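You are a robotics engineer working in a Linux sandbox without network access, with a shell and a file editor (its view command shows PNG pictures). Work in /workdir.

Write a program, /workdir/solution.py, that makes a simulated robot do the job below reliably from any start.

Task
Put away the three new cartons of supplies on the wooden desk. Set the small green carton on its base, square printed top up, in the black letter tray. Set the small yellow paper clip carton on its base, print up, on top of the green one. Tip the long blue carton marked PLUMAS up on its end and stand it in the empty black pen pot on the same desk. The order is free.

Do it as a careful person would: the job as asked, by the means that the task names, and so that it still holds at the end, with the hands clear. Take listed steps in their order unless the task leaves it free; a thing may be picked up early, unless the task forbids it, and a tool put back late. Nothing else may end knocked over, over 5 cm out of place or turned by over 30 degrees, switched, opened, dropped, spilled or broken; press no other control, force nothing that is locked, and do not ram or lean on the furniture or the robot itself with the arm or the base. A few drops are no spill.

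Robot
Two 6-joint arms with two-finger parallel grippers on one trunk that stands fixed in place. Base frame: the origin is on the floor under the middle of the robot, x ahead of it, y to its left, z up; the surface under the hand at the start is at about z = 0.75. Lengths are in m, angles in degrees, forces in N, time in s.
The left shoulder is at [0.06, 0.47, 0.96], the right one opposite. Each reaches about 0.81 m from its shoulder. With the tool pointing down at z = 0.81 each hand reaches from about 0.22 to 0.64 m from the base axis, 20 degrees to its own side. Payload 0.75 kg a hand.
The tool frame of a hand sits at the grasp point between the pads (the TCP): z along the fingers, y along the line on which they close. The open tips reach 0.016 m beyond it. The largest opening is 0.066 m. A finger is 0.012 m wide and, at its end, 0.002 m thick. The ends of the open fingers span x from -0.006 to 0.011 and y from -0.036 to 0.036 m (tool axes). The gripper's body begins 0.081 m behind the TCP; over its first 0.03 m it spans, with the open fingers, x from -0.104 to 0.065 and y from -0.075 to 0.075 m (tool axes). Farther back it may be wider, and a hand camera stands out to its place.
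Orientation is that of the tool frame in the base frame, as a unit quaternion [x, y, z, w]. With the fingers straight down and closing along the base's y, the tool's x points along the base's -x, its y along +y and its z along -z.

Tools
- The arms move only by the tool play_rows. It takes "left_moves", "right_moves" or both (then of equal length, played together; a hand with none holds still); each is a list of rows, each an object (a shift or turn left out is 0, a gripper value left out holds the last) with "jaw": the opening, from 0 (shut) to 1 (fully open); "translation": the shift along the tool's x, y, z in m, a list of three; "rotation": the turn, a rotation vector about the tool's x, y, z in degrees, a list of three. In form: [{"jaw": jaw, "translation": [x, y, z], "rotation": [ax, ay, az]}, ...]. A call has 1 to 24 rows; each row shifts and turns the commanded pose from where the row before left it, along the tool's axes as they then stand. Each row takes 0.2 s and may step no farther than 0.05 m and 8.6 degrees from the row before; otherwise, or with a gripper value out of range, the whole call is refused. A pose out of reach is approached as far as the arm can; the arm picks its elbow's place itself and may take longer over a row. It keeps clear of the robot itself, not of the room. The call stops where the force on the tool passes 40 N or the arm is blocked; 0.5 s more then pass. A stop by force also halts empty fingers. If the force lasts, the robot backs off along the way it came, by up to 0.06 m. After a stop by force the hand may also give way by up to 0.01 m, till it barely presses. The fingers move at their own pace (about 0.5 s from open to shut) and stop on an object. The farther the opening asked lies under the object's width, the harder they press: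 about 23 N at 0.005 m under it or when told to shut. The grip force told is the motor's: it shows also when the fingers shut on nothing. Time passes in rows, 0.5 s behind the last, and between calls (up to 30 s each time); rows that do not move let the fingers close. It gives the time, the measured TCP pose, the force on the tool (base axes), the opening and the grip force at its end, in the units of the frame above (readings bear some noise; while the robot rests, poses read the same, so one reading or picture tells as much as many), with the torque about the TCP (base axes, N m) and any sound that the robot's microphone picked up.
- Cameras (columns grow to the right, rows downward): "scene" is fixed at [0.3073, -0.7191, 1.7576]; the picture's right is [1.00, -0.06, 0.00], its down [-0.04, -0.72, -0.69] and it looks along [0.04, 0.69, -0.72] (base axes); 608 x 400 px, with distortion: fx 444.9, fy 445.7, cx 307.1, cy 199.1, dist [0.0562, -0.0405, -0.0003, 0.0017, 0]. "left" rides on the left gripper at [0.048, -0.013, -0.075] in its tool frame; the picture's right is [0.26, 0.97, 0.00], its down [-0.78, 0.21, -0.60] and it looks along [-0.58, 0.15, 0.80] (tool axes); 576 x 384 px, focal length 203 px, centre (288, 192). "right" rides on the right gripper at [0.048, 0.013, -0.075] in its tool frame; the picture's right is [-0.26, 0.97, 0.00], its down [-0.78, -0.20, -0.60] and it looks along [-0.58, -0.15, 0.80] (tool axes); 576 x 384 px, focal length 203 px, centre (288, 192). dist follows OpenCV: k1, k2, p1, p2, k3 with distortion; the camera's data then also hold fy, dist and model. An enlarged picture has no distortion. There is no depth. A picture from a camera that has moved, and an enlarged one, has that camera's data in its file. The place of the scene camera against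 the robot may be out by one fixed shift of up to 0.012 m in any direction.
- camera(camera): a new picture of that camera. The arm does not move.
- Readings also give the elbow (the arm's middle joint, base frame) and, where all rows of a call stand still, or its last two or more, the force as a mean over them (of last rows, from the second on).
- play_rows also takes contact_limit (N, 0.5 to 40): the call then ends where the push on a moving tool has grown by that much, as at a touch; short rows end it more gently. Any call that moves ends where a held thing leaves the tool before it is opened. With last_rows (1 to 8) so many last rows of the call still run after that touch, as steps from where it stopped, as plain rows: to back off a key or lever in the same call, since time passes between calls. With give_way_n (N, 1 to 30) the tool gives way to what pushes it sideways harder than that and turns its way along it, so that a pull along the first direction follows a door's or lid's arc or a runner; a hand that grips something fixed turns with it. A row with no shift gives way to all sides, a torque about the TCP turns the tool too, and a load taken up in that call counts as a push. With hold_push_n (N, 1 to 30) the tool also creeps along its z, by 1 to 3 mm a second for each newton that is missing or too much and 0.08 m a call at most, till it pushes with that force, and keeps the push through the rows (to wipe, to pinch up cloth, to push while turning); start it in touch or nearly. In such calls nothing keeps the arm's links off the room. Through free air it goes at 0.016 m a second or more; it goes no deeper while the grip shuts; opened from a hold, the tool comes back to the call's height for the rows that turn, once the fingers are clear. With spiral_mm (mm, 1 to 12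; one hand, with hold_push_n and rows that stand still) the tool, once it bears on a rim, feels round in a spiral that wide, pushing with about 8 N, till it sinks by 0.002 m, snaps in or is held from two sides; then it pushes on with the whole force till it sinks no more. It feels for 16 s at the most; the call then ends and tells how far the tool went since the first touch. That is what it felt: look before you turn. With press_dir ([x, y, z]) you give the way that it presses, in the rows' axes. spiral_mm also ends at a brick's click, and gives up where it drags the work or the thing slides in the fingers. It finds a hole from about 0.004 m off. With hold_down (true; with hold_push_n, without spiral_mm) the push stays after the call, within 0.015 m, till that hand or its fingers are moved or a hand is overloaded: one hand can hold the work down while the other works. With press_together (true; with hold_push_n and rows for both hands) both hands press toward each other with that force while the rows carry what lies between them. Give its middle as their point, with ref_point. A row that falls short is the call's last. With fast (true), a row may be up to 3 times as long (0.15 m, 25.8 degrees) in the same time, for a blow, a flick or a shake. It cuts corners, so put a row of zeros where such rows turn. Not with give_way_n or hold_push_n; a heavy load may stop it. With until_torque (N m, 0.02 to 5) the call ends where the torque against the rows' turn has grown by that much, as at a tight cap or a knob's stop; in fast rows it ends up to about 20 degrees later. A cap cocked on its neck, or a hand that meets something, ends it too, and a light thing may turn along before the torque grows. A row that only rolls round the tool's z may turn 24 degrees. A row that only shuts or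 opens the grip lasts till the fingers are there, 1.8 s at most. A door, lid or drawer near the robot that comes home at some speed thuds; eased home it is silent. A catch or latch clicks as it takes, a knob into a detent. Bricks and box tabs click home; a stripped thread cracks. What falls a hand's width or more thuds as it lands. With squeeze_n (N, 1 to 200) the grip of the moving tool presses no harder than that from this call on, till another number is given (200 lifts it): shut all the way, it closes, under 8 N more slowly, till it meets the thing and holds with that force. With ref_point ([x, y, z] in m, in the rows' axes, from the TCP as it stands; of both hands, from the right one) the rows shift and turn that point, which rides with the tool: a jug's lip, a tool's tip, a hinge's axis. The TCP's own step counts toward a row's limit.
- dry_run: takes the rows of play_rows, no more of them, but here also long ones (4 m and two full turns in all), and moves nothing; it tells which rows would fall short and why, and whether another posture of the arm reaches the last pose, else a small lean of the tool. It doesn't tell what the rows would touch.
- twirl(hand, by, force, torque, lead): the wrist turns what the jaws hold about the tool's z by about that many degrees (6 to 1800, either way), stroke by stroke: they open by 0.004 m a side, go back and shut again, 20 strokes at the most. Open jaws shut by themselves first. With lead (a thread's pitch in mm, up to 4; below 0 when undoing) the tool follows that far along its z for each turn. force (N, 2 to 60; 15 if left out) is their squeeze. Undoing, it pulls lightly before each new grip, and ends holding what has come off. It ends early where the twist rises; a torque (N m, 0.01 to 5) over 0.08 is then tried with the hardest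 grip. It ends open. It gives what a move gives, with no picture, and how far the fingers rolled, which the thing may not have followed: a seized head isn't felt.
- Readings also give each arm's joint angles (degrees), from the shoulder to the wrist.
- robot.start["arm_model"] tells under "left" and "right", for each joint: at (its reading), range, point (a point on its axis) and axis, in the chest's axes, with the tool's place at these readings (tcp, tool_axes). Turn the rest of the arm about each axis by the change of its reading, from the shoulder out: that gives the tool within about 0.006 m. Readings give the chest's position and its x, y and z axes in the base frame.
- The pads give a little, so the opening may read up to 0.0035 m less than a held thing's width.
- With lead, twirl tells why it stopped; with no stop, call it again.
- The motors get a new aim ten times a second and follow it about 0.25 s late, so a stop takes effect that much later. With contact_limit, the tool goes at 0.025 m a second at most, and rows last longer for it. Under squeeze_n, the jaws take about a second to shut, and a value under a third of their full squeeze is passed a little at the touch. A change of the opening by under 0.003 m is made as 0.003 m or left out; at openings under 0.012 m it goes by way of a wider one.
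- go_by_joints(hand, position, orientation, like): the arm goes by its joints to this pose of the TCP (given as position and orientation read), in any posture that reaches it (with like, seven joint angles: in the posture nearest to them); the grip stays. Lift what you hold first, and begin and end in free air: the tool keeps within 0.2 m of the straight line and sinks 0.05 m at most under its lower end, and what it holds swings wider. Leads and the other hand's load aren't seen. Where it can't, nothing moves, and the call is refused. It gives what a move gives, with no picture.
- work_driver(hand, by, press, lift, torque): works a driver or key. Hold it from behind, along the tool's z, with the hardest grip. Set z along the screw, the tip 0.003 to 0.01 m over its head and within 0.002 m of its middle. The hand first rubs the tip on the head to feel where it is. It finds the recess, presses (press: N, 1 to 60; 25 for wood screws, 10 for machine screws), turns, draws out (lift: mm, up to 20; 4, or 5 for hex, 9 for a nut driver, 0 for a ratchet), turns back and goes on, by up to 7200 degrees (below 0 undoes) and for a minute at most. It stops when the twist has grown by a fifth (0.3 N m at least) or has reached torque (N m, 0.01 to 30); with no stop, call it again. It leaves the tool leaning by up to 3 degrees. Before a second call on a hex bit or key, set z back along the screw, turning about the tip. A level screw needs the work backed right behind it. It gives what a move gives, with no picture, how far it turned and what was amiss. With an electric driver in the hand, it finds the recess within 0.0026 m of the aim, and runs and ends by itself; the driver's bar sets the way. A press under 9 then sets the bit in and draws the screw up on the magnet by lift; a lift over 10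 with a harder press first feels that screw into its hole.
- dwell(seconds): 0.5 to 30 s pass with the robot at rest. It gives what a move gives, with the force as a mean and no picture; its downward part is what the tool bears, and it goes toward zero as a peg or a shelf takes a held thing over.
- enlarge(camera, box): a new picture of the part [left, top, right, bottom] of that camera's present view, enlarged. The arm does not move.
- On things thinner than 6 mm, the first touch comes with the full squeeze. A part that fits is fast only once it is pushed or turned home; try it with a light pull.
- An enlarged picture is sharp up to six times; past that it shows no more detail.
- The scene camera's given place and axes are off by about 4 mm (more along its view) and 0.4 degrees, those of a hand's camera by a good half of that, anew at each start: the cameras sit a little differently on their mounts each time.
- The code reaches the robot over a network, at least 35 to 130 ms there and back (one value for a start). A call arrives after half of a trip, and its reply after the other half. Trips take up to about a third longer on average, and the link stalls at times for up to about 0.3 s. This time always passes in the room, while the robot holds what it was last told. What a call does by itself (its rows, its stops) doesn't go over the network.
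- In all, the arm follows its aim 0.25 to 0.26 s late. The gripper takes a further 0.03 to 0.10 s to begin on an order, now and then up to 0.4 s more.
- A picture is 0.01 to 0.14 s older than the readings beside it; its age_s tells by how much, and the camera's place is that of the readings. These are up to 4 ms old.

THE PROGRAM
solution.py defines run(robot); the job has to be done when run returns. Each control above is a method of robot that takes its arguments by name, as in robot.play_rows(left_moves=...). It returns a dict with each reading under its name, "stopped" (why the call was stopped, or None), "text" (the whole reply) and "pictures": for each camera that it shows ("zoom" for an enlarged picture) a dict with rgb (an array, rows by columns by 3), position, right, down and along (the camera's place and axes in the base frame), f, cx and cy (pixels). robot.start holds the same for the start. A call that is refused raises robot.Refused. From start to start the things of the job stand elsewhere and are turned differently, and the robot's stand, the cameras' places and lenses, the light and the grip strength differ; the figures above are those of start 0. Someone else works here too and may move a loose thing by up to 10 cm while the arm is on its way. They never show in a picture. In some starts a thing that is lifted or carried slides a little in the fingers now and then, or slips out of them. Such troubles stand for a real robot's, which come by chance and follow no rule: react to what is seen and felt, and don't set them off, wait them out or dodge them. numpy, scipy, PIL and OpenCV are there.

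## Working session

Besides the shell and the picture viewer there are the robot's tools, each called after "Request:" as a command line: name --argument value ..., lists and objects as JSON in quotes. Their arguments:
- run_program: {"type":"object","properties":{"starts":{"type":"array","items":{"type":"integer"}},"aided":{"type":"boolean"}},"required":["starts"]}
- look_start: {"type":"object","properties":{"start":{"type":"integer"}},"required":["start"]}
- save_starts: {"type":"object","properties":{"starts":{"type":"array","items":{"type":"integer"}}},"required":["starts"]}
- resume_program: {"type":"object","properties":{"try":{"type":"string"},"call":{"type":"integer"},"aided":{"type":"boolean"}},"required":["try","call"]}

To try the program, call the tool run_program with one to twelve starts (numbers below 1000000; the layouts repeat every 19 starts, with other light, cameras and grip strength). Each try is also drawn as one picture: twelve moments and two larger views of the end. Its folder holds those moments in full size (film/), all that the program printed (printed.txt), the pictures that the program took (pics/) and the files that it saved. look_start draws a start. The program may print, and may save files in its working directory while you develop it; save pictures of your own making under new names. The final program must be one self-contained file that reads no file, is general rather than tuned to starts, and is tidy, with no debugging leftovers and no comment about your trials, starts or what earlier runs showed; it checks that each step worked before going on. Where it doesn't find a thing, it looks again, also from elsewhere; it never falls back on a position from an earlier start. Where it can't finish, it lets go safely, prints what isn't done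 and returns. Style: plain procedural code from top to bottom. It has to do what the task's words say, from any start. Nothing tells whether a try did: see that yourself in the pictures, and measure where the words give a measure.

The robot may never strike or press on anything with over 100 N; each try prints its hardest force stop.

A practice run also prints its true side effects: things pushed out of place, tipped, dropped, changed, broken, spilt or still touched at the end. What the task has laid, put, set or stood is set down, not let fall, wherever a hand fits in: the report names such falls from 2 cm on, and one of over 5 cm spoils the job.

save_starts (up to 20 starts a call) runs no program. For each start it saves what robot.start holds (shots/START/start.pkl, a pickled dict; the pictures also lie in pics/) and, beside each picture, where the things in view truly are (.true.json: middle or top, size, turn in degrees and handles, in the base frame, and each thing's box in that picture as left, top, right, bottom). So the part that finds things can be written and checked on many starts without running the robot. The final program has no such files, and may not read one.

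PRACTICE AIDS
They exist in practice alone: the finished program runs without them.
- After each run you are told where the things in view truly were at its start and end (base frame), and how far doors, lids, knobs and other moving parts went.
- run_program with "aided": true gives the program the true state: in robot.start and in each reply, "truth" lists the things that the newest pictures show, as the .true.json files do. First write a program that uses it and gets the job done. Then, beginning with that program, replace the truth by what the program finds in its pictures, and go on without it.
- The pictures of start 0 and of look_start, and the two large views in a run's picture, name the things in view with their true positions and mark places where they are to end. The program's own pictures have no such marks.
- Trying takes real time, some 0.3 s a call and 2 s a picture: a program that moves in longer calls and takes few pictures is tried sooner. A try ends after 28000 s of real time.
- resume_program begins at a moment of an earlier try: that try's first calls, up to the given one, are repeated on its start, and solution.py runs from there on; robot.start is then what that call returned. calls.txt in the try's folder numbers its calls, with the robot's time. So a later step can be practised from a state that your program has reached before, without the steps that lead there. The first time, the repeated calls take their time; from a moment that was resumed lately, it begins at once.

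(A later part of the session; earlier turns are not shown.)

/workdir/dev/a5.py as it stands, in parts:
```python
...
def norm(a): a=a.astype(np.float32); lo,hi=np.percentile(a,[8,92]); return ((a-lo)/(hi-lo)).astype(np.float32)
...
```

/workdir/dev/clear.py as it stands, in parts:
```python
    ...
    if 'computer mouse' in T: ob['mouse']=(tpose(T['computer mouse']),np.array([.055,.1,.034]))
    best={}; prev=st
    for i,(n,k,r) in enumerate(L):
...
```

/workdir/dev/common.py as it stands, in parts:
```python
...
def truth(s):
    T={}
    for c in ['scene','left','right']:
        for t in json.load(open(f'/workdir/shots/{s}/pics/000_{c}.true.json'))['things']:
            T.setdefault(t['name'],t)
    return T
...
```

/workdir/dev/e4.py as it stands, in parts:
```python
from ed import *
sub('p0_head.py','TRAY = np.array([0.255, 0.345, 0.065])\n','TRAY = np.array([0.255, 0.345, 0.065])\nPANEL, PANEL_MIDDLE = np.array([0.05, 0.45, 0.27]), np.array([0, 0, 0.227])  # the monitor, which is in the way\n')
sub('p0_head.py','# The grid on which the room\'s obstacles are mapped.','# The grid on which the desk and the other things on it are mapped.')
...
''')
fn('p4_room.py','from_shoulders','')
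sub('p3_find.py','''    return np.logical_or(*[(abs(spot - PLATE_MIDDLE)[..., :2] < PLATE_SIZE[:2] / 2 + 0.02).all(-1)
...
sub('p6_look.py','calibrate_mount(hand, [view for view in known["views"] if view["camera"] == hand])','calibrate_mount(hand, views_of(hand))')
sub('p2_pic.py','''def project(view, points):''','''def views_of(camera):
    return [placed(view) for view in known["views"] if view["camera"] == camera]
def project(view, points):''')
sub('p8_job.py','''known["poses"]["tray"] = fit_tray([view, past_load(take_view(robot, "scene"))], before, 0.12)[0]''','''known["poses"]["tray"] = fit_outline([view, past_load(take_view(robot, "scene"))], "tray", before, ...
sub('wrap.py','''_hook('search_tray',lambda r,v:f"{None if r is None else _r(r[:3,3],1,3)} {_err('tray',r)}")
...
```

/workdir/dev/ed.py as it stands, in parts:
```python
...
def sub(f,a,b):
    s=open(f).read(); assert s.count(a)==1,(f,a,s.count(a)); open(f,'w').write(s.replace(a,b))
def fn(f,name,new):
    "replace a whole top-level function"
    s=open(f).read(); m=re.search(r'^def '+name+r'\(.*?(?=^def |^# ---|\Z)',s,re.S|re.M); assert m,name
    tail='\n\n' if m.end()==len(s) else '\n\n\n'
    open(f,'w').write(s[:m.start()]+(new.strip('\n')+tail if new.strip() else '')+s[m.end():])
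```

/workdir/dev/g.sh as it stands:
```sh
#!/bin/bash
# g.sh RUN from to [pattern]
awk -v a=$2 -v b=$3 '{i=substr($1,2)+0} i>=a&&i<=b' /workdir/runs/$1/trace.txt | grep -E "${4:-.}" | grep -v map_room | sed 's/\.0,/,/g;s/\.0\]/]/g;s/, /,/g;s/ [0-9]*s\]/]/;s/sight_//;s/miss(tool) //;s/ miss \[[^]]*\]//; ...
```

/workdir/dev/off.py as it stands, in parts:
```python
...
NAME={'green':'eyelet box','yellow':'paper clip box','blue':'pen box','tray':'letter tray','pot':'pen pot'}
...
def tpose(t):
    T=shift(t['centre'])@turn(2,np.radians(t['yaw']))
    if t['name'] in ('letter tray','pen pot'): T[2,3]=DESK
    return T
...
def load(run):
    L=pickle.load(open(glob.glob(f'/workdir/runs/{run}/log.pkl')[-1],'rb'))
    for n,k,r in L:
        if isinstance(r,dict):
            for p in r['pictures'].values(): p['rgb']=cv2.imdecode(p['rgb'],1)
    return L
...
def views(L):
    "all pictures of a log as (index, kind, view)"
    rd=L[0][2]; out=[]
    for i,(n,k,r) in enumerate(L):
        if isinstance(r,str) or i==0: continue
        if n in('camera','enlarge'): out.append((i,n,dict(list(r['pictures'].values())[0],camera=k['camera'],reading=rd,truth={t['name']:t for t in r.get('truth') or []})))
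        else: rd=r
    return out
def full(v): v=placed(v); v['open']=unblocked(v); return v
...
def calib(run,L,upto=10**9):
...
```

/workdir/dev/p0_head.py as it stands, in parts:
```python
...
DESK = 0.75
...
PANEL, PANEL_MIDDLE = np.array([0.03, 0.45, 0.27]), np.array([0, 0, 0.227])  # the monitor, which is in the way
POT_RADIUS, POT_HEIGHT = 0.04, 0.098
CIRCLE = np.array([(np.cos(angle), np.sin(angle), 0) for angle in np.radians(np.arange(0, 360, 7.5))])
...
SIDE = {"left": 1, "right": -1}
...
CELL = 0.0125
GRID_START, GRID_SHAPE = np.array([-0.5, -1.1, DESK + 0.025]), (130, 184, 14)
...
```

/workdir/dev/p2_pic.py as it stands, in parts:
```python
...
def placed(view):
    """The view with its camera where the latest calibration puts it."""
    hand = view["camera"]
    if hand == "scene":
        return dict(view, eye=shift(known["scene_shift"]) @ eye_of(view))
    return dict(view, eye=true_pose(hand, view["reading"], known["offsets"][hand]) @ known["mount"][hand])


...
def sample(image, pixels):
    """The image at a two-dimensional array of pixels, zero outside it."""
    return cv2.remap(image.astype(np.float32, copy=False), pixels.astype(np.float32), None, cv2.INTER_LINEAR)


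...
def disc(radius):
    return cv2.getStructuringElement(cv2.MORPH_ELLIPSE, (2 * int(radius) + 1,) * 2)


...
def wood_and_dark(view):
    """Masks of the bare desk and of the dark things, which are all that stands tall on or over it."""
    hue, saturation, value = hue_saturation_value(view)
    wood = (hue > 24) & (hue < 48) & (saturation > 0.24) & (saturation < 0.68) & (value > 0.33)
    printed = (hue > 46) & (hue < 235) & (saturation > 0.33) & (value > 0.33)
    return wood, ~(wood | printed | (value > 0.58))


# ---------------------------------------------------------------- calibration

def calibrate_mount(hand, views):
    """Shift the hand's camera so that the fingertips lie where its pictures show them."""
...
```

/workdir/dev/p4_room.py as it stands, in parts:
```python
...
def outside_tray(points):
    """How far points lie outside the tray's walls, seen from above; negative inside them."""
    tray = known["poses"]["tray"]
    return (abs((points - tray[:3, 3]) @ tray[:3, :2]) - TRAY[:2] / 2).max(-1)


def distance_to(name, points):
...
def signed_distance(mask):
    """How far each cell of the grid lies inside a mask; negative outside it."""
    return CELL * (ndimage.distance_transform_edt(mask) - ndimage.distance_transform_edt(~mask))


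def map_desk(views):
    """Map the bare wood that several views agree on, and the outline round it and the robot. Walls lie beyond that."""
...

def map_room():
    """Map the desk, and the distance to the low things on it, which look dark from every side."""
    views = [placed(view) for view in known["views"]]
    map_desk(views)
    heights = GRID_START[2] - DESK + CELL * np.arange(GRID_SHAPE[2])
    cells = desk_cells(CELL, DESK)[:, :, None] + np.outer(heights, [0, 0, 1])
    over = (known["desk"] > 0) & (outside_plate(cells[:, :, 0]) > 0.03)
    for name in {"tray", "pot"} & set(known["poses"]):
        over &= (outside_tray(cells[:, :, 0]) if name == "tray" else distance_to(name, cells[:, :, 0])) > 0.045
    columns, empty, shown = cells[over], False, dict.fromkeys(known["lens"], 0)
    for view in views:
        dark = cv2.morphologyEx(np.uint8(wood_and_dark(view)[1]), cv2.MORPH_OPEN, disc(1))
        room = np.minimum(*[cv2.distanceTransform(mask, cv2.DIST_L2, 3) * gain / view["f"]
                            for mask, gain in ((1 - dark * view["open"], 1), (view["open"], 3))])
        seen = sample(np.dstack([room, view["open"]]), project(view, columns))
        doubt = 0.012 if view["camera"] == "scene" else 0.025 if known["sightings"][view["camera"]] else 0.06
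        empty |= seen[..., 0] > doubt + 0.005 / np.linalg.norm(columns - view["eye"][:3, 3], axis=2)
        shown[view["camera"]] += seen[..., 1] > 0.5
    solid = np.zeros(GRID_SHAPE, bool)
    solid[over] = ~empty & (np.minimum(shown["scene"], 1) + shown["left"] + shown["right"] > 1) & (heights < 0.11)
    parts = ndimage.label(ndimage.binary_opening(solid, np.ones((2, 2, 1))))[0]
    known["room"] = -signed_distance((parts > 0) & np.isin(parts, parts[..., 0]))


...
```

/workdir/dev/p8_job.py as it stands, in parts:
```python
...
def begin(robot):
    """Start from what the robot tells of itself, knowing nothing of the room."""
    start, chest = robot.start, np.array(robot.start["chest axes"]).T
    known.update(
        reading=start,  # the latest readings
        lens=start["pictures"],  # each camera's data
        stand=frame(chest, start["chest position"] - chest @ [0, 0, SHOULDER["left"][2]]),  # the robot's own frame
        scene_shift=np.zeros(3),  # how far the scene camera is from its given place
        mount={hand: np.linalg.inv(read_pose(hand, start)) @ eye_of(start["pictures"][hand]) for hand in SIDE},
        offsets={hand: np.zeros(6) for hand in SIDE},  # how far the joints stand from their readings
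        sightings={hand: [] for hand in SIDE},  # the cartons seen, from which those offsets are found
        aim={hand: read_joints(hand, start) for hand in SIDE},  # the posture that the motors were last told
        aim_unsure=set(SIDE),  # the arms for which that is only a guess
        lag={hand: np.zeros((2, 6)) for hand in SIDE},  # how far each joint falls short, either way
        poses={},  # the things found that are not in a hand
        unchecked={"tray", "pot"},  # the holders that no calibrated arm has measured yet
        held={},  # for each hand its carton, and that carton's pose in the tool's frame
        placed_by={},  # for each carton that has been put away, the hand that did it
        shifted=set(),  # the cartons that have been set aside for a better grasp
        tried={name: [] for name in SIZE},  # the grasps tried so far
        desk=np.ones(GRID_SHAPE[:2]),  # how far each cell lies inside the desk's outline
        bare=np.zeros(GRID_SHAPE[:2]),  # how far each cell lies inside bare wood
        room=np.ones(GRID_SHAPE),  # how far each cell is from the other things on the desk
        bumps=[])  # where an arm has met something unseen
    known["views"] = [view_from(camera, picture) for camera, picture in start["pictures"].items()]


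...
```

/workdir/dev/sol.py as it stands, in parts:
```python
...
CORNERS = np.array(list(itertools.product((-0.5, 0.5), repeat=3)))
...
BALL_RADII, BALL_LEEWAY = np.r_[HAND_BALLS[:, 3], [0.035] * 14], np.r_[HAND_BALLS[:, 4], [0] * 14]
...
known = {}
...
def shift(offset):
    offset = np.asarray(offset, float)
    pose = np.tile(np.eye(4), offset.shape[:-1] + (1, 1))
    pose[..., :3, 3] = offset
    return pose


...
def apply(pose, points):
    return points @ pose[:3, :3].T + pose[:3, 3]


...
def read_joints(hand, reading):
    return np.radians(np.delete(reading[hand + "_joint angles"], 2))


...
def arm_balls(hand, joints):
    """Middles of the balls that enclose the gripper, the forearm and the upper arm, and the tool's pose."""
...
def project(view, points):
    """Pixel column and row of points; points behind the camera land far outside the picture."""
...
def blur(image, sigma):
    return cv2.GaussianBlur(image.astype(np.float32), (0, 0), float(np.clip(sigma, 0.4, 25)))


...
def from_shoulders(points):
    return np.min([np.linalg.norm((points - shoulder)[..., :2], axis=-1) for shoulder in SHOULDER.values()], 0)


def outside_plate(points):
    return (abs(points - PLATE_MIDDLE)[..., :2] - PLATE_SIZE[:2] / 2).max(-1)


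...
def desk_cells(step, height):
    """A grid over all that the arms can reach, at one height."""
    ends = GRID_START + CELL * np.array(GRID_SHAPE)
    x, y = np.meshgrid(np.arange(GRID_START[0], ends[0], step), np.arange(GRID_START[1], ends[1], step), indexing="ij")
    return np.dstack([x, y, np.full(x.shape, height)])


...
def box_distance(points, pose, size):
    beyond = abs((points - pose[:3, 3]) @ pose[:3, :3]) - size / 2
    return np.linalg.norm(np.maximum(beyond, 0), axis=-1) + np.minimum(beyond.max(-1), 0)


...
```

View /workdir/runs/022_start300/film.png

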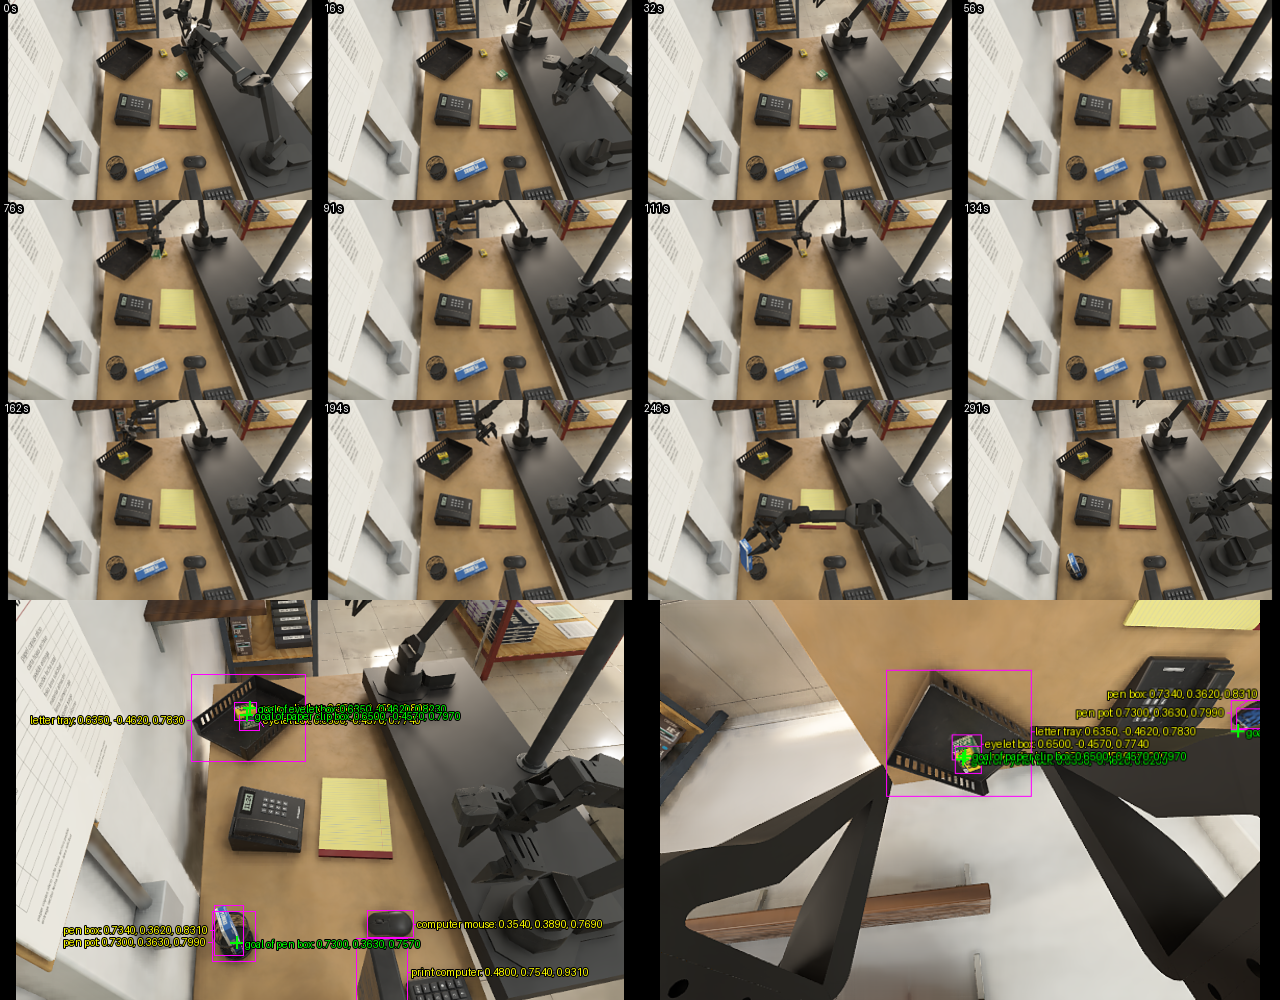

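```bash
cd /workdir/dev && sed -n 92,122p ../runs/022_start300/calls.txt | tr '\n' ';'; python3 build.py wrap.py
```

```text
92 140.6 s play_rows;93 143.2 s play_rows;94 147.3 s play_rows;95 150.9 s play_rows;96 151.8 s go_by_joints;97 156.8 s play_rows;98 161.9 s play_rows;99 162.0 s camera;100 164.1 s play_rows;101 164.2 s camera;102 165.7 s play_rows;103 165.7 s camera;104 167.0 s play_rows;105 167.1 s camera;106 169.1 s play_rows;107 169.2 s camera;108 171.2 s play_rows;109 171.3 s camera;110 174.5 s play_rows;111 174.6 s camera;112 177.9 s play_rows;113 178.0 s camera;114 180.0 s play_rows;115 180.1 s camera;116 181.5 s play_rows;117 182.5 s play_rows;118 183.9 s play_rows;119 184.7 s play_rows;120 185.9 s play_rows;121 188.5 s play_rows;122 188.6 s camera;
```

Request:
run_program --starts '[300]' --aided true

```text
start 300: the program ran to its end; ended at 339 s after 207 calls; force stops 7, the hardest at 40 N; side effects: none; picture: runs/023_start300/film.png
truly, at the start (base frame, m): eyelet box middle [0.265, -0.219, 0.77], turned 114.0 degrees; letter tray middle [0.635, -0.462, 0.782], turned 136.0 degrees; paper clip box middle [0.349, -0.486, 0.763], turned 101.0 degrees; pen box middle [0.573, 0.385, 0.762], turned 13.0 degrees; pen pot middle [0.73, 0.363, 0.799], turned 105.0 degrees; notepad middle [0.358, 0.038, 0.754], turned -13.0 degrees; desk phone zero key middle [0.569, 0.002, 0.788], slid to -0.0 (shut 0.0, open 0.002); desk phone nine key middle [0.583, -0.022, 0.794], slid to -0.0 (shut 0.0, open 0.002); handset middle [0.625, 0.09, 0.816], turned -102.0 degrees; desk phone middle [0.617, 0.026, 0.793], turned -103.0 degrees
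truly, at the end (base frame, m): eyelet box middle [0.664, -0.453, 0.774], turned -73.0 degrees; letter tray middle [0.641, -0.462, 0.782], turned 136.0 degrees; paper clip box middle [0.667, -0.456, 0.807], turned 18.0 degrees; pen box middle [0.732, 0.366, 0.831], turned -70.0 degrees; pen pot middle [0.73, 0.363, 0.799], turned 105.0 degrees; computer mouse middle [0.354, 0.389, 0.769], turned -101.0 degrees; print computer middle [0.48, 0.754, 0.931], turned -93.0 degrees
truly, parts that move: desk phone zero key slides from 0 (shut) to 2 (open) mm: -0 at the start, -0 to -0 on the way, -0 at the end; desk phone nine key slides from 0 (shut) to 2 (open) mm: -0 at the start, -0 to -0 on the way, -0 at the end; print computer print key slides from 0 (shut) to 3 (open) mm: -0 at the start, -0 to -0 on the way, -0 at the end
Trouble: the right arm was stopped: stopped in row 9 (right hand): the arm was blocked (forearm on something outside); the commanded pose is now the measured one.
Trouble: the right arm was stopped: stopped in row 4 (right hand): the force on the tool passed its limit at 40 N (the readings are from after the stop); the commanded pose is now the measured one.
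Trouble: the right arm was stopped: stopped in row 2 (right hand): the force on the tool passed its limit at 40 N (the readings are from after the stop); the commanded pose is now the measured one.
Trouble: the right arm was stopped: stopped in row 3 (right hand): the force on the tool passed its limit at 40 N (the readings are from after the stop); the commanded pose is now the measured one.
Trouble: the right arm was stopped: stopped in row 4 (right hand): the force on the tool passed its limit at 40 N (the readings are from after the stop); the commanded pose is now the measured one.
Trouble: the right arm was stopped: stopped in row 6 (right hand): the force on the tool passed its limit at 40 N (the readings are from after the stop); the commanded pose is now the measured one.
Trouble: the fingers do not get round the yellow carton.
Trouble: the right arm was stopped: stopped in row 9 (right hand): the force on the tool passed its limit at 40 N (the readings are from after the stop); the commanded pose is now the measured one.
Trouble: the right arm was stopped: stopped in row 4 (right hand): the force on the tool passed its limit at 40 N (the readings are from after the stop); the commanded pose is now the measured one.
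Trouble: neither hand can move the yellow carton safely.
Trouble: the left arm was stopped: stopped in row 9 (left hand): the held thing left the tool; the commanded pose is now the measured one.
Trouble: neither hand can move the yellow carton safely.
Trouble: neither hand can move the yellow carton safely.
Trouble: neither hand can move the yellow carton safely.
Trouble: neither hand can move the yellow carton safely.
Trouble: neither hand can move the yellow carton safely.
Trouble: neither hand can move the yellow carton safely.
Trouble: neither hand can move the yellow carton safely.
Trouble: neither hand can move the yellow carton safely.
Trouble: neither hand can move the yellow carton safely.
Trouble: neither hand can move the yellow carton safely.
Not done: the yellow carton is not put away.
```

```bash
cd /workdir/dev && ./g.sh 023_start300 20 160 'travel|STOP|plan_move|TROUBLE|lower|outline' | cut -c1-110 | head -60; python3 - <<'EOF'
from off import *
L=pickle.load(open('../runs/023_start300/log.pkl','rb'))
st=L[0][2]; print(st['chest position'],st['chest axes'])
for i,(n,k,r) in enumerate(L):
    if isinstance(r,dict) and r.get('stopped') and 'right' in r['stopped']:
        print(i,np.round(r['right_position'],2),'elb',np.round(r['right_elbow'],2),np.round(np.delete(r['right_joint angles'],2)),np.round(r['right_contact_force']))
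EOF
```

```text
[23] search_outline monitor 2.21 [0.46,0.76] err [-18,6,-181] yaw -89.5 (1.1s)
[23] plan_move green cost 17.1 right z [0.53,0,-0.85] x [0.85,0,0.53] 
[24] travel right [50,-23,147,-0,35,0] at [0.22,-0.27,0.9] 
[26] travel right [47,0,125,-4,57,-47] at [0.27,-0.26,0.89] 
[28] travel right [56,0,126,5,57,47] at [0.21,-0.22,0.88] 
[29] plan_move green cost 2.1 right z [0,0.14,-0.99] x [0,0.99,0.14] 
[29] plan_move green cost 2.0 right z [0,0.28,-0.96] x [0,0.96,0.28] 
[30] travel right [46,20,105,6,70,18] at [0.29,-0.2,0.85] 
[43] travel right [-0,39,64,6,62,161] at [0.64,-0.46,0.9] 
[46] fit_outline 0.96 moved 0 err [13,9,-32] yaw 0.5 
[46] fit_outline 0.94 moved 3 err [10,9,-32] yaw 0.5 
[51] lower_till_touch True at 2.5 
[57] fit_outline 0.94 moved 4 err [9,9,-33] yaw -1.0 
[57] fit_outline 0.94 moved 4 err [9,9,-33] yaw -1.0 
[59] travel right [5,-37,106,-0,90,0] at [0.28,-0.45,1.16] 
[59] plan_move yellow cost 2.1 right z [0.28,0,-0.96] x [-0.96,0,-0.28] 
[61] travel right [-22,7,126,16,57,-132] at [0.34,-0.53,0.86] 
[74] travel right [16,40,65,1,61,-1] at [0.61,-0.31,0.88] 
[76] travel right [-0,43,55,5,69,-18] at [0.65,-0.46,0.9] 
[78] travel right [0,45,49,4,75,-18] at [0.65,-0.45,0.91] 
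[85] lower_till_touch True at 2.2 
[88] STOP play_rows stopped in row 9 (right hand): the arm was blocked (forearm on something outside); the com
[88] glide TROUBLE the right arm was stopped: stopped in row 9 (right hand): the arm was blocked (forearm on s
[89] STOP play_rows stopped in row 4 (right hand): the force on the tool passed its limit at 40 N (the reading
[90] travel TROUBLE the right arm was stopped: stopped in row 4 (right hand): the force on the tool passed its
[90] plan_move yellow cost 27.0 right z [0.83,0,-0.56] x [-0.56,0,-0.83] 
[91] STOP play_rows stopped in row 2 (right hand): the force on the tool passed its limit at 40 N (the reading
[92] travel TROUBLE the right arm was stopped: stopped in row 2 (right hand): the force on the tool passed its
[93] STOP play_rows stopped in row 3 (right hand): the force on the tool passed its limit at 40 N (the reading
[94] travel TROUBLE the right arm was stopped: stopped in row 3 (right hand): the force on the tool passed its
[94] plan_move yellow cost 165.5 right z [0.83,-0.1,-0.55] x [0.56,0.14,0.82] 
[94] plan_move yellow cost 112.0 right z [0.83,0,-0.56] x [0.56,0,0.83] 
[95] STOP play_rows stopped in row 4 (right hand): the force on the tool passed its limit at 40 N (the reading
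[96] travel TROUBLE the right arm was stopped: stopped in row 4 (right hand): the force on the tool passed its
[97] STOP play_rows stopped in row 6 (right hand): the force on the tool passed its limit at 40 N (the reading
[98] travel TROUBLE the right arm was stopped: stopped in row 6 (right hand): the force on the tool passed its
[98] plan_move yellow cost 165.5 right z [0.83,-0.1,-0.55] x [0.56,0.14,0.82] 
[98] plan_move yellow cost 112.0 right z [0.83,0,-0.56] x [0.56,0,0.83] 
[102] travel right [-9,24,118,-55,-26,-143] at [0.57,-0.48,0.86] 
[106] plan_move yellow cost 245.7 right z [0.14,0,-0.99] x [0.99,0,0.14] 
[106] plan_move yellow cost 122.5 right z [0.14,0,-0.99] x [0.99,0,0.14] 
[108] travel right [0,50,41,-178,-81,-16] at [0.65,-0.45,0.89] 
[131] STOP play_rows stopped in row 9 (right hand): the force on the tool passed its limit at 40 N (the readin
[131] glide TROUBLE the right arm was stopped: stopped in row 9 (right hand): the force on the tool passed its
[132] STOP play_rows stopped in row 4 (right hand): the force on the tool passed its limit at 40 N (the readin
[133] travel TROUBLE the right arm was stopped: stopped in row 4 (right hand): the force on the tool passed it
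[133] plan_move yellow cost inf None  
[133] plan_move yellow cost inf None  
[138] travel right [5,-37,106,-0,90,0] at [0.28,-0.45,1.16] 
[138] plan_move blue cost 4.7 left z [0.28,0,-0.96] x [-0.96,0,-0.28] 
[140] travel left [10,12,112,0,36,-0] at [0.49,0.39,0.88] 
[142] travel left [14,37,69,4,77,49] at [0.55,0.33,0.88] 
[144] travel left [7,40,59,-4,84,-47] at [0.58,0.42,0.9] 
[145] search_outline monitor 2.31 [0.45,0.76] err [-29,4,-181] yaw -90.5 (2.2s)
[145] plan_move blue cost 4.7 left z [0.28,0,-0.96] x [-0.96,0,-0.28] 
[146] travel left [13,40,58,-0,78,3] at [0.6,0.35,0.92] 
[148] search_outline monitor 2.31 [0.45,0.76] err [-29,4,-181] yaw -90.5 (2.6s)
[148] plan_move blue cost 4.6 left z [0.28,0,-0.96] x [-0.96,0,-0.28] 
[149] travel left [16,20,105,-12,41,37] at [0.5,0.37,0.85] 
[159] STOP play_rows stopped in row 9 (left hand): the held thing left the tool; the commanded pose is now the
[0.0001, -0.0001, 0.96] [[1.0, 0.0, 0.0], [0.0, 1.0, 0.0], [0.0, 0.0, 1.0]]
88 [ 0.65 -0.46  0.91] elb [ 0.31 -0.47  1.14] [ -0.  43.  55.   4.  70. -22.] [10.  0.  3.]
89 [ 0.64 -0.46  0.91] elb [ 0.3  -0.47  1.14] [ -0.  42.  56.   5.  70. -21.] [-32.   0.  -7.]
91 [ 0.65 -0.46  0.91] elb [ 0.31 -0.47  1.14] [ -0.  43.  54.   4.  70. -22.] [-11.  -1.  -2.]
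93 [ 0.65 -0.46  0.91] elb [ 0.31 -0.47  1.14] [ -0.  42.  55.   4.  70. -22.] [-25.  -0.  -5.]
95 [ 0.65 -0.46  0.91] elb [ 0.31 -0.47  1.14] [ -0.  43.  55.   4.  69. -23.] [-32.   0.  -6.]
97 [ 0.65 -0.45  0.9 ] elb [ 0.31 -0.46  1.14] [  1.  43.  54.   3.  71. -21.] [11.  0.  2.]
131 [ 0.64 -0.45  0.9 ] elb [ 0.33 -0.47  1.11] [  -1.   50.   41. -172.  -85.  -23.] [23.  1.  3.]
132 [ 0.64 -0.44  0.91] elb [ 0.32 -0.47  1.11] [   0.   49.   43. -171.  -84.  -24.] [-26.   2.  -6.]
```

```bash
cd /workdir/dev && cat pics.py; ls ../runs/023_start300/film; python3 - <<'EOF'
from off import *
L=load('023_start300'); V=views(L)
print([(i,v['camera']) for i,n,v in V if n=='camera'][:12],[(i,v['camera']) for i,n,v in V if 85<i<112])
ims=[L[0][2]['pictures']['scene']['rgb'],L[0][2]['pictures']['right']['rgb']]+[v['rgb'] for i,n,v in V if v['camera']=='right' and n=='camera'][1:3]
print(L[0][2]['pictures']['scene']['position'])
ims=[cv2.resize(a[...,::-1],(576,384)) for a in ims]
cv2.imwrite('../m.png',np.vstack([np.hstack(ims[:2]),np.hstack(ims[2:])]))
print(L[88][2]['text'][:600])
EOF
```

```text
from off import *
import sys
ims=[]
for a in sys.argv[1:]:
    if '_' in a: L=pickle.load(open(f'/workdir/runs/{a}/log.pkl','rb')); continue
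    i=int(a)
    while isinstance(L[i][2],str) or not L[i][2]['pictures']: i-=1
    im=cv2.resize(cv2.imdecode(list(L[i][2]['pictures'].values())[0]['rgb'],1),(390,260),interpolation=cv2.INTER_AREA); cv2.putText(im,str(i),(5,20),0,.7,(255,0,0),2); ims.append(im)
C.save('../m.png',C.tile(ims,min(4,len(ims))))
00_0s.png
01_25s.png
02_33s.png
03_63s.png
04_84s.png
05_98s.png
06_127s.png
07_150s.png
08_194s.png
09_244s.png
10_282s.png
11_339s.png
[(7, 'scene'), (8, 'left'), (9, 'right'), (12, 'scene'), (13, 'left'), (14, 'right'), (17, 'scene'), (18, 'left'), (19, 'right'), (25, 'right'), (27, 'right'), (29, 'right')] [(103, 'right'), (105, 'right'), (109, 'right'), (111, 'right')]
[0.58  0.727 1.738]
t: 136.3
left_position: [0.2786, 0.4514, 1.1586]
left_orientation: [0.038, 0.982, -0.009, 0.185]
left_contact_force: [-1.4, -1.2, -3.8]
left_torque: [0.04, -0.3, 0.03]
left_width: 0.066
left_grip_force: 0.2
left_joint angles: [4.8, -36.9, 0.0, 105.6, 0.1, 90.1, 0.4]
left_elbow: [-0.0721, 0.4811, 1.2361]
right_position: [0.6486, -0.4603, 0.9059]
right_orientation: [-0.174, 0.978, 0.013, 0.113]
right_contact_force: [10.3, 0.2, 3.3]
right_torque: [-0.04, 0.34, 0.04]
right_width: 0.066
right_grip_force: 0.1
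right_joint angles: [-0.4, 42.9, 0.0, 54.6, 4.1, 70.0, -21.6]
right_elbow: [0.308, -0.472, 
```

View /workdir/m.png

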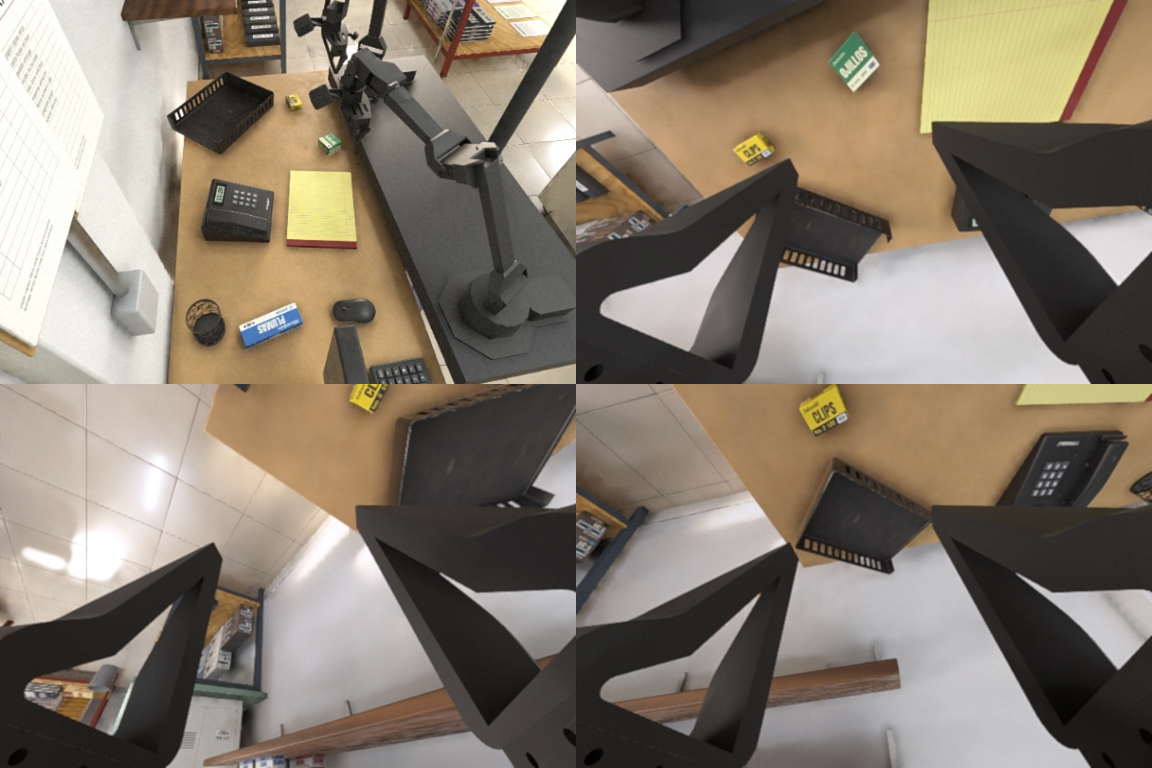

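```bash
cd /workdir/dev && cat > t26.py <<'EOF'
from off import *
run='023_start300'; L=load(run); V=calib(run,L,70); T=V[-1][2]['truth']; N=tpose(T['notepad'])
W={i:full(v) for i,n,v in V if n=='camera'}
def ray(v,u):
    p=least_squares(lambda d:project(v,v['eye'][:3,3]+v['eye'][:3,:3]@[d[0],d[1],1])-u,[0,0]).x
    d=v['eye'][:3,:3]@[p[0],p[1],1]; return v['eye'][:3,3],d/np.linalg.norm(d)
def tri(*rs):
    A=sum(np.eye(3)-np.outer(d,d) for o,d in rs); b=sum((np.eye(3)-np.outer(d,d))@o for o,d in rs); p=np.linalg.solve(A,b)
    return p,[np.linalg.norm(np.cross(p-o,d)) for o,d in rs]
for a,b in (((238*608/576,12*400/384),(898-576,660-384)),((237*608/576,5*400/384),(900-576,688-384))):
    p,e=tri(ray(W[7],a),ray(W[19],b)); print(p,np.round(e,3),apply(np.linalg.inv(N),p))
print(W[19]['eye'][:3,3],W[14]['eye'][:3,3],N[:3,3],T['notepad']['yaw'])
a=cv2.resize(W[7]['rgb'][:80,110:290,::-1],None,fx=3,fy=3); b=cv2.resize(W[19]['rgb'][250:330,170:350,::-1],None,fx=3,fy=3)
f=cv2.imread('../runs/023_start300/film/07_150s.png'); print(f.shape); f=cv2.resize(f[:f.shape[0]//2,f.shape[1]//4:f.shape[1]*3//4],(365,240))
cv2.imwrite('../m.png',np.hstack([a,b,f]))
for k in range(19):
    t=C.truth(k); M=tpose(t['notepad']); q=apply(M@np.linalg.inv(N),p); print(k,q.round(2),np.round(t['letter tray']['centre'][:2],2),apply(np.linalg.inv(M),np.array(t['letter tray']['centre'])).round(2)[:2],end=' | ' if k%2==0 else '\n')
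EOF
python3 t26.py
```

```text
[ 0.528 -0.449  1.166] [0.009 0.009] [ 0.275 -0.436  0.412]
[ 0.53  -0.45   1.195] [0.002 0.002] [ 0.278 -0.437  0.441]
[ 0.213 -0.44   1.21 ] [ 0.196 -0.563  1.223] [0.358 0.038 0.754] -13.0
(400, 640, 3)
0 [ 0.51 -0.36  1.19] [ 0.65 -0.27] [ 0.39 -0.32] | 1 [ 0.54 -0.54  1.19] [ 0.7  -0.33] [ 0.39 -0.2 ]
2 [ 0.6  -0.3   1.19] [ 0.7 -0.3] [ 0.37 -0.42] | 3 [ 0.51 -0.41  1.19] [ 0.57 -0.35] [ 0.33 -0.37]
4 [ 0.63 -0.38  1.19] [ 0.73 -0.33] [ 0.36 -0.37] | 5 [ 0.57 -0.31  1.19] [ 0.67 -0.27] [ 0.37 -0.4 ]
6 [ 0.54 -0.33  1.19] [ 0.68 -0.29] [ 0.42 -0.36] | 7 [ 0.58 -0.31  1.19] [ 0.66 -0.31] [ 0.35 -0.42]
8 [0.64 0.11 1.19] [0.68 0.27] [ 0.39 -0.32] | 9 [ 0.54 -0.39  1.19] [ 0.62 -0.28] [ 0.34 -0.32]
10 [ 0.58 -0.49  1.19] [ 0.65 -0.47] [ 0.34 -0.4 ] | 11 [ 0.58 -0.45  1.19] [ 0.68 -0.34] [ 0.36 -0.32]
12 [0.68 0.2  1.19] [0.73 0.28] [ 0.37 -0.41] | 13 [ 0.65 -0.42  1.19] [ 0.68 -0.32] [ 0.29 -0.33]
14 [ 0.62 -0.45  1.19] [ 0.73 -0.41] [ 0.38 -0.39] | 15 [ 0.53 -0.45  1.19] [ 0.64 -0.46] [ 0.38 -0.42]
16 [ 0.49 -0.4   1.19] [ 0.64 -0.33] [ 0.41 -0.33] | 17 [0.69 0.21 1.19] [0.77 0.35] [ 0.43 -0.38]
18 [ 0.57 -0.33  1.19] [ 0.71 -0.25] [ 0.4  -0.34] | 
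```

View /workdir/m.png

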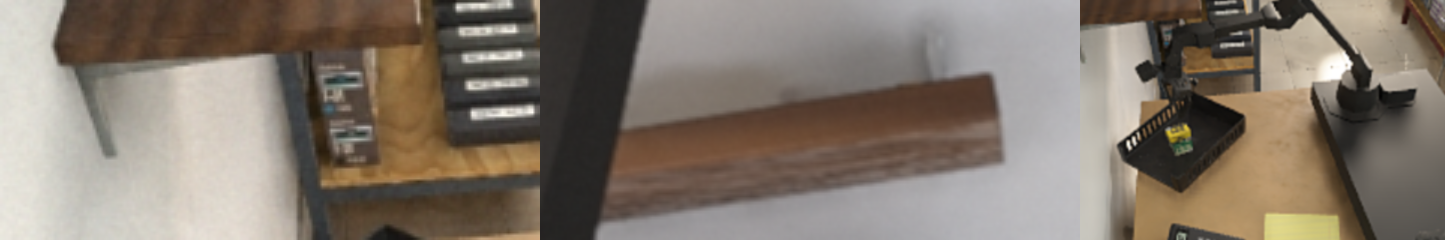

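```bash
cd /workdir/dev && python3 - <<'EOF'
s=open('clear.py').read()
s=s.replace("    best={}; prev=st","    ob['shelf']=(N@shift([.275+.15,-.436-.5,1.14-.754+.015]),np.array([.3,1,.03]))\n    best={}; prev=st")
open('clear.py','w').write(s)
EOF
(python3 clear.py '01[5689]_*' .06; python3 clear.py '02[13]_*' .06) | grep -o 'start[0-9]*\|shelf [^ ]*' | tr '\n' ' ' | sed 's/start/|/g;s/shelf //g'
cat > t27.py <<'EOF'
from off import *
ims=[]
for run in ('023_start300','021_start188','015_start45','016_start54'):
    L=load(run); V=calib(run,L,70); T=V[-1][2]['truth']; N=tpose(T['notepad'])
    W=[full(v) for i,n,v in V if n=='camera']
    hand='left' if '188' in run else 'right'
    H=[v for v in W if v['camera']==hand]
    for v in [W[0],H[0],H[4 if hand=='left' else 2]]:
        im=v['rgb'].copy(); rgb=blur(im,.8); red=(rgb[...,0]-rgb[...,1])/(rgb.sum(2)+20)
        im[(red>.06)&(v['open']>0)]//=np.uint8([1,3,3])
        pts=apply(N@shift([.275+.125,-.436-.5,1.14-.754+.015]),np.vstack([np.linspace(a,b,20) for a in CORNERS for b in CORNERS if abs(a-b).sum()==1])*[.25,1,.03])
        for u in project(v,pts): cv2.circle(im,np.round(u).astype(int).tolist(),1,(0,255,0),-1)
        ims.append(cv2.resize(im[...,::-1],(360,240),interpolation=cv2.INTER_AREA))
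cv2.imwrite('../m.png',np.hstack([np.vstack(ims[i:i+3]) for i in range(0,12,3)]))
EOF
python3 t27.py
```

```text
|41 -9@86b28 |42 |43 -2@91b22 |44 0@84b29 |45 13@140b22 |46 |47 44@242b22 |48 16@139b22 |49 56@90b22 |50 |55 |58 50@73b22 |51 |52 11@48b22 |53 -5@85b29 |54 -20@93b28 |56 4@86b22 |57 -7@91b28 |59 14@135b22 |64 8@134b22 |65 |69 |74 |77 37@75b28 |102 10@143b22 |112 |113 6@150b22 |114 29@177b22 |115 36@80b28 |116 16@135b22 |117 -12@116b28 |118 |122 |126 |119 9@136b22 |120 -28@91b22 |131 |141 |145 |150 |164 |169 |141 |145 |188 |198 |202 |207 |213 38@92b22 |221 |300 -14@133b22 
```

View /workdir/m.png

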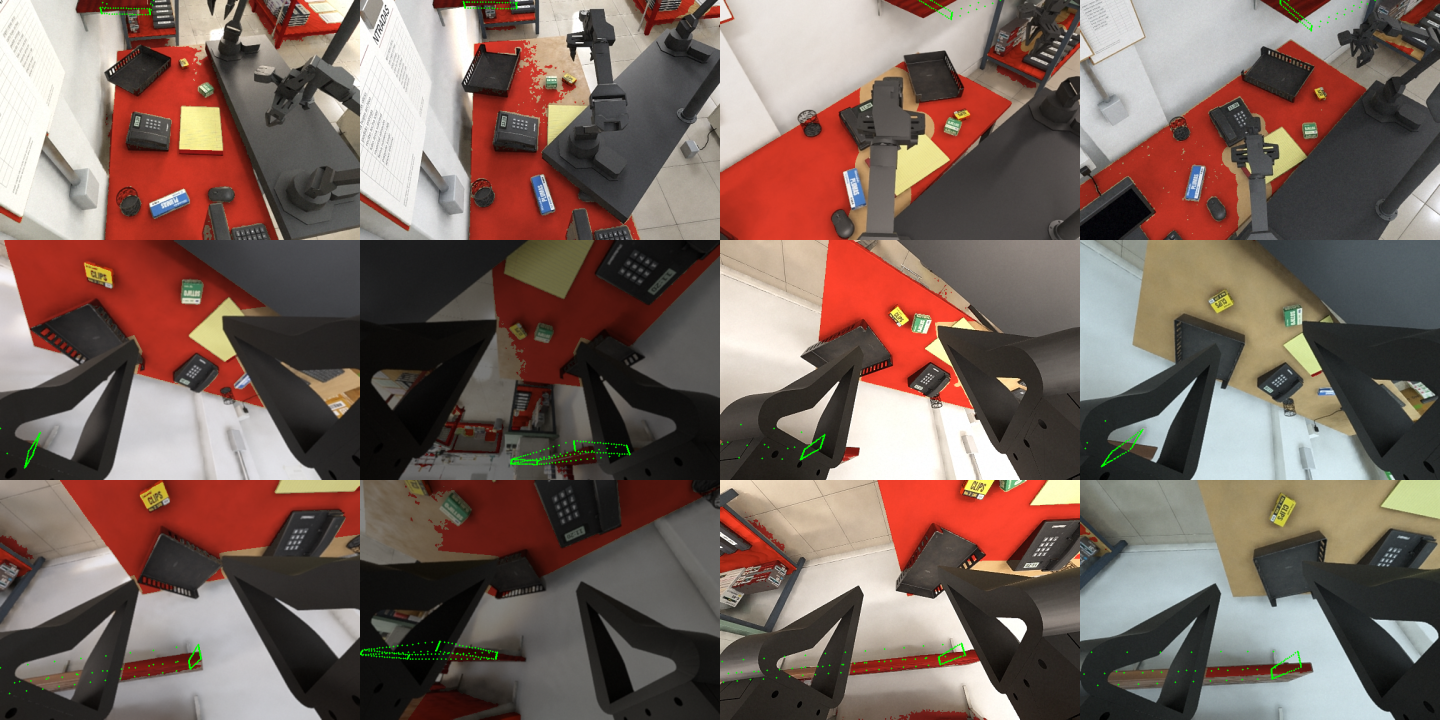

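```bash
cd /workdir/dev && cat > t28.py <<'EOF'
from off import *
from scipy.optimize import minimize
D=[]
for run in ['023_start300']+[f'015_start{s}' for s in (41,42,43,44,45,47,48,49)]+[f'016_start{s}' for s in (51,52,53,54,56,57)]+['021_start141','021_start145','021_start207']:
    L=load(run); V=calib(run,L,70); T=V[-1][2]['truth']; N=tpose(T['notepad'])
    W=[full(v) for i,n,v in V if n=='camera' and i<27]
    W=[W[0]]+[v for v in W if v['camera']!='scene' and known['sightings'][v['camera']] and v['eye'][2,3]>1.15]
    for v in W:
        rgb=blur(v['rgb'],.8); red=(rgb[...,0]-rgb[...,2])/(rgb.sum(2)+20); v['m']=np.float32(np.clip((red-np.percentile(red[v['open']>0],15)-.09)*25,-1,1)*v['open'])
    def cost(p):
        c=0
        for v in W:
            m=np.ones((v['m'].shape[0]*2,v['m'].shape[1]*2),np.uint8)
            pts=apply(N@shift([p[0]+p[4]/2,p[1]-.2,p[2]-.754+p[3]/2]),CORNERS*[p[4],.4,p[3]])
            cv2.fillConvexPoly(m,cv2.convexHull(np.round(project(v,pts)*2+.5).astype(np.int32)),0)
            c-=((1-cv2.resize(np.float32(m),None,fx=.5,fy=.5,interpolation=cv2.INTER_AREA))*v['m']).sum()
        return c
    p0=np.array([.27,-.41,1.16,.025,.25]); r=minimize(cost,p0,method='Nelder-Mead',options=dict(initial_simplex=np.vstack([p0,p0+np.diag([.03,.03,.015,.005,.03])]),maxfev=250))
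    q=[(i,r_) for i,(n,k,r_) in enumerate(L) if n=='play_rows' and isinstance(r_,dict)]
    P=N@shift([r.x[0]+.125,r.x[1]-.5,r.x[2]-.754+.0125]); g=[((box_distance(arm_balls('right',read_joints('right',r_)+known['offsets']['right'])[0],P,np.array([.25,1,.025]))-BALL_RADII).min(),i) for i,r_ in q]
    print(run[9:],r.x,round(r.fun),f'{min(g)[0]*1000:.0f}@{min(g)[1]}',[round(x*1000) for x,i in g if L[i][2]['stopped'] and '300' in run],flush=True)
EOF
python3 t28.py
```

```text
300 [ 0.304 -0.431  1.156  0.015  0.331] -6706 -2@133 [11, 10, 10, 10, 11, 10, 13, 7, 234]
41 [ 0.383 -0.467  1.159  0.016  0.33 ] -7788 62@86 []
42 [ 0.365 -0.284  1.15   0.028  0.429] -28960 141@127 []
43 [ 0.369 -0.464  1.154  0.014  0.351] -5180 83@48 []
44 [ 0.353 -0.284  1.154  0.017  0.326] -9953 16@84 []
45 [ 0.356 -0.318  1.151  0.025  0.164] -4578 64@138 []
47 [ 0.348 -0.258  1.175 -0.022  0.278] -7351 64@49 []
48 [ 0.253 -0.445  1.159  0.024  0.272] -5961 27@84 []
49 [ 0.34  -0.346  1.154  0.01   0.325] -25237 41@90 []
51 [ 0.268 -0.456  1.155  0.025  0.276] -4663 91@133 []
52 [ 0.378 -0.3    1.167 -0.018  0.432] -30344 91@91 []
53 [ 0.309 -0.431  1.153  0.023  0.255] -6223 9@85 []
54 [ 0.372 -0.393  1.152  0.022  0.195] -7159 -1@93 []
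56 [ 0.376 -0.365  1.148  0.017  0.258] -5532 64@131 []
57 [ 0.376 -0.498  1.16   0.019  0.294] -19561 53@91 []
141 [ 0.331 -0.409  1.157  0.028  0.236] -5654 541@10 []
145 [ 0.343 -0.425  1.152  0.025  0.268] -3129 661@5 []
207 [ 0.423 -0.525  1.137  0.043  0.294] -4865 759@5 []
```

```bash
cd /workdir/dev && python3 - <<'EOF'
from ed import *
fn('p4_room.py','map_room','''def seen_clear(view, mask, points):
    """Which points surely lie outside a mask in the picture, and which are open to view at all."""
    mask = cv2.morphologyEx(np.uint8(mask), cv2.MORPH_OPEN, disc(1))
    room = np.minimum(*[cv2.distanceTransform(part, cv2.DIST_L2, 3) * gain / view["f"]
                        for part, gain in ((1 - mask * view["open"], 1), (view["open"], 3))])
    seen = sample(np.dstack([room, view["open"]]), project(view, points))
    doubt = 0.012 if view["camera"] == "scene" else 0.025 if known["sightings"][view["camera"]] else 0.06
    return seen[..., 0] > doubt + 0.005 / np.linalg.norm(points - view["eye"][:3, 3], axis=2), seen[..., 1] > 0.5


def map_clutter(views):
    """Map the distance to the low things on the desk, which look dark from every side."""
    heights = GRID_START[2] - DESK + CELL * np.arange(GRID_SHAPE[2])
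    cells = desk_cells(CELL, DESK)[:, :, None] + np.outer(heights, [0, 0, 1])
    over = (known["desk"] > 0) & (outside_plate(cells[:, :, 0]) > 0.03)
    for name in {"tray", "pot"} & set(known["poses"]):
        over &= (outside_tray(cells[:, :, 0]) if name == "tray" else distance_to(name, cells[:, :, 0])) > 0.045
    empty, shown = False, dict.fromkeys(known["lens"], 0)
    for view in views:
        clear, in_view = seen_clear(view, wood_and_dark(view)[1], cells[over])
        empty |= clear
        shown[view["camera"]] += in_view
    solid = np.zeros(GRID_SHAPE, bool)
    solid[over] = ~empty & (np.minimum(shown["scene"], 1) + shown["left"] + shown["right"] > 1) & (heights < 0.11)
    parts = ndimage.label(ndimage.binary_opening(solid, np.ones((2, 2, 1))))[0]
    known["room"] = -signed_distance((parts > 0) & np.isin(parts, parts[..., 0]))


def map_shelf(views):
    """Map where the brown wall shelf may hang over the desk: wherever no view shows something else at its height."""
    cells = desk_cells(CELL, SHELF + 0.025)
    empty = from_shoulders(cells) < 0.4
    for view in views:
        empty |= seen_clear(view, brown(view), cells)[0]
    known["shelf"] = signed_distance(ndimage.binary_opening(~empty, iterations=2))


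def map_room():
    views = [placed(view) for view in known["views"]]
    map_desk(views)
    map_clutter(views)
    map_shelf(views)
''')
sub('p2_pic.py','''

# ---------------------------------------------------------------- calibration''','''

def brown(view):
    """A mask of what is clearly warmer in colour than the picture's greys."""
    rgb = blur(view["rgb"], 0.8)
    warmth = (rgb[..., 0] - rgb[..., 2]) / (rgb.sum(2) + 20)
    return warmth > np.percentile(warmth[view["open"] > 0], 15) + 0.08


# ---------------------------------------------------------------- calibration''')
sub('p0_head.py','POT_RADIUS, POT_HEIGHT =','SHELF = DESK + 0.39  # under the wall shelf the arm has room up to here\nPOT_RADIUS, POT_HEIGHT =')
sub('p8_job.py','''        bumps=[])''','''        shelf=-np.ones(GRID_SHAPE[:2]),  # how far each cell lies under where the wall shelf may be
        bumps=[])''')
EOF
python3 build.py; cat > t29.py <<'EOF'
from off import *
import sys
ims=[]
for run in sys.argv[1:]:
    L=load(run); V=calib(run,L,40); T=V[-1][2]['truth']; N=tpose(T['notepad'])
    W=[full(v) for i,n,v in V if n=='camera' and i<27]; known['views']+=W
    map_room(); b=known['shelf']>0
    known['sightings']={h:[] for h in SIDE}
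    for h in SIDE: known['offsets'][h]=np.zeros(6)
    map_room(); a=known['shelf']>0
    im=np.uint8(np.dstack([a*200,(known['desk']>0)*70+b*150,b*0])); im=cv2.resize(im,None,fx=2,fy=2,interpolation=0)
    px=lambda p:np.round((np.atleast_2d(p)[:,1::-1]-GRID_START[1::-1])/CELL*2).astype(np.int32)
    cv2.polylines(im,[px(apply(N,np.array([[.275,-1,0],[.275,-.436,0],[.53,-.436,0]])))],False,(0,0,255),1)
    for n in NAME.values(): cv2.circle(im,px(T[n]['centre'])[0].tolist(),2,(255,255,255),-1)
    im=np.ascontiguousarray(im[::-1,::-1][20:200,10:350]); cv2.putText(im,run[9:],(3,170),0,.5,(255,255,255)); ims.append(im)
cv2.imwrite('../m.png',np.vstack([np.hstack(ims[i:i+4]) for i in range(0,len(ims),4)]))
EOF
python3 t29.py 023_start300 015_start{41,42,43,44,45,47,48,49} 016_start{51,52,53,54,56,57,59} 021_start{141,145,188,207}
```

```text
(no output)
```

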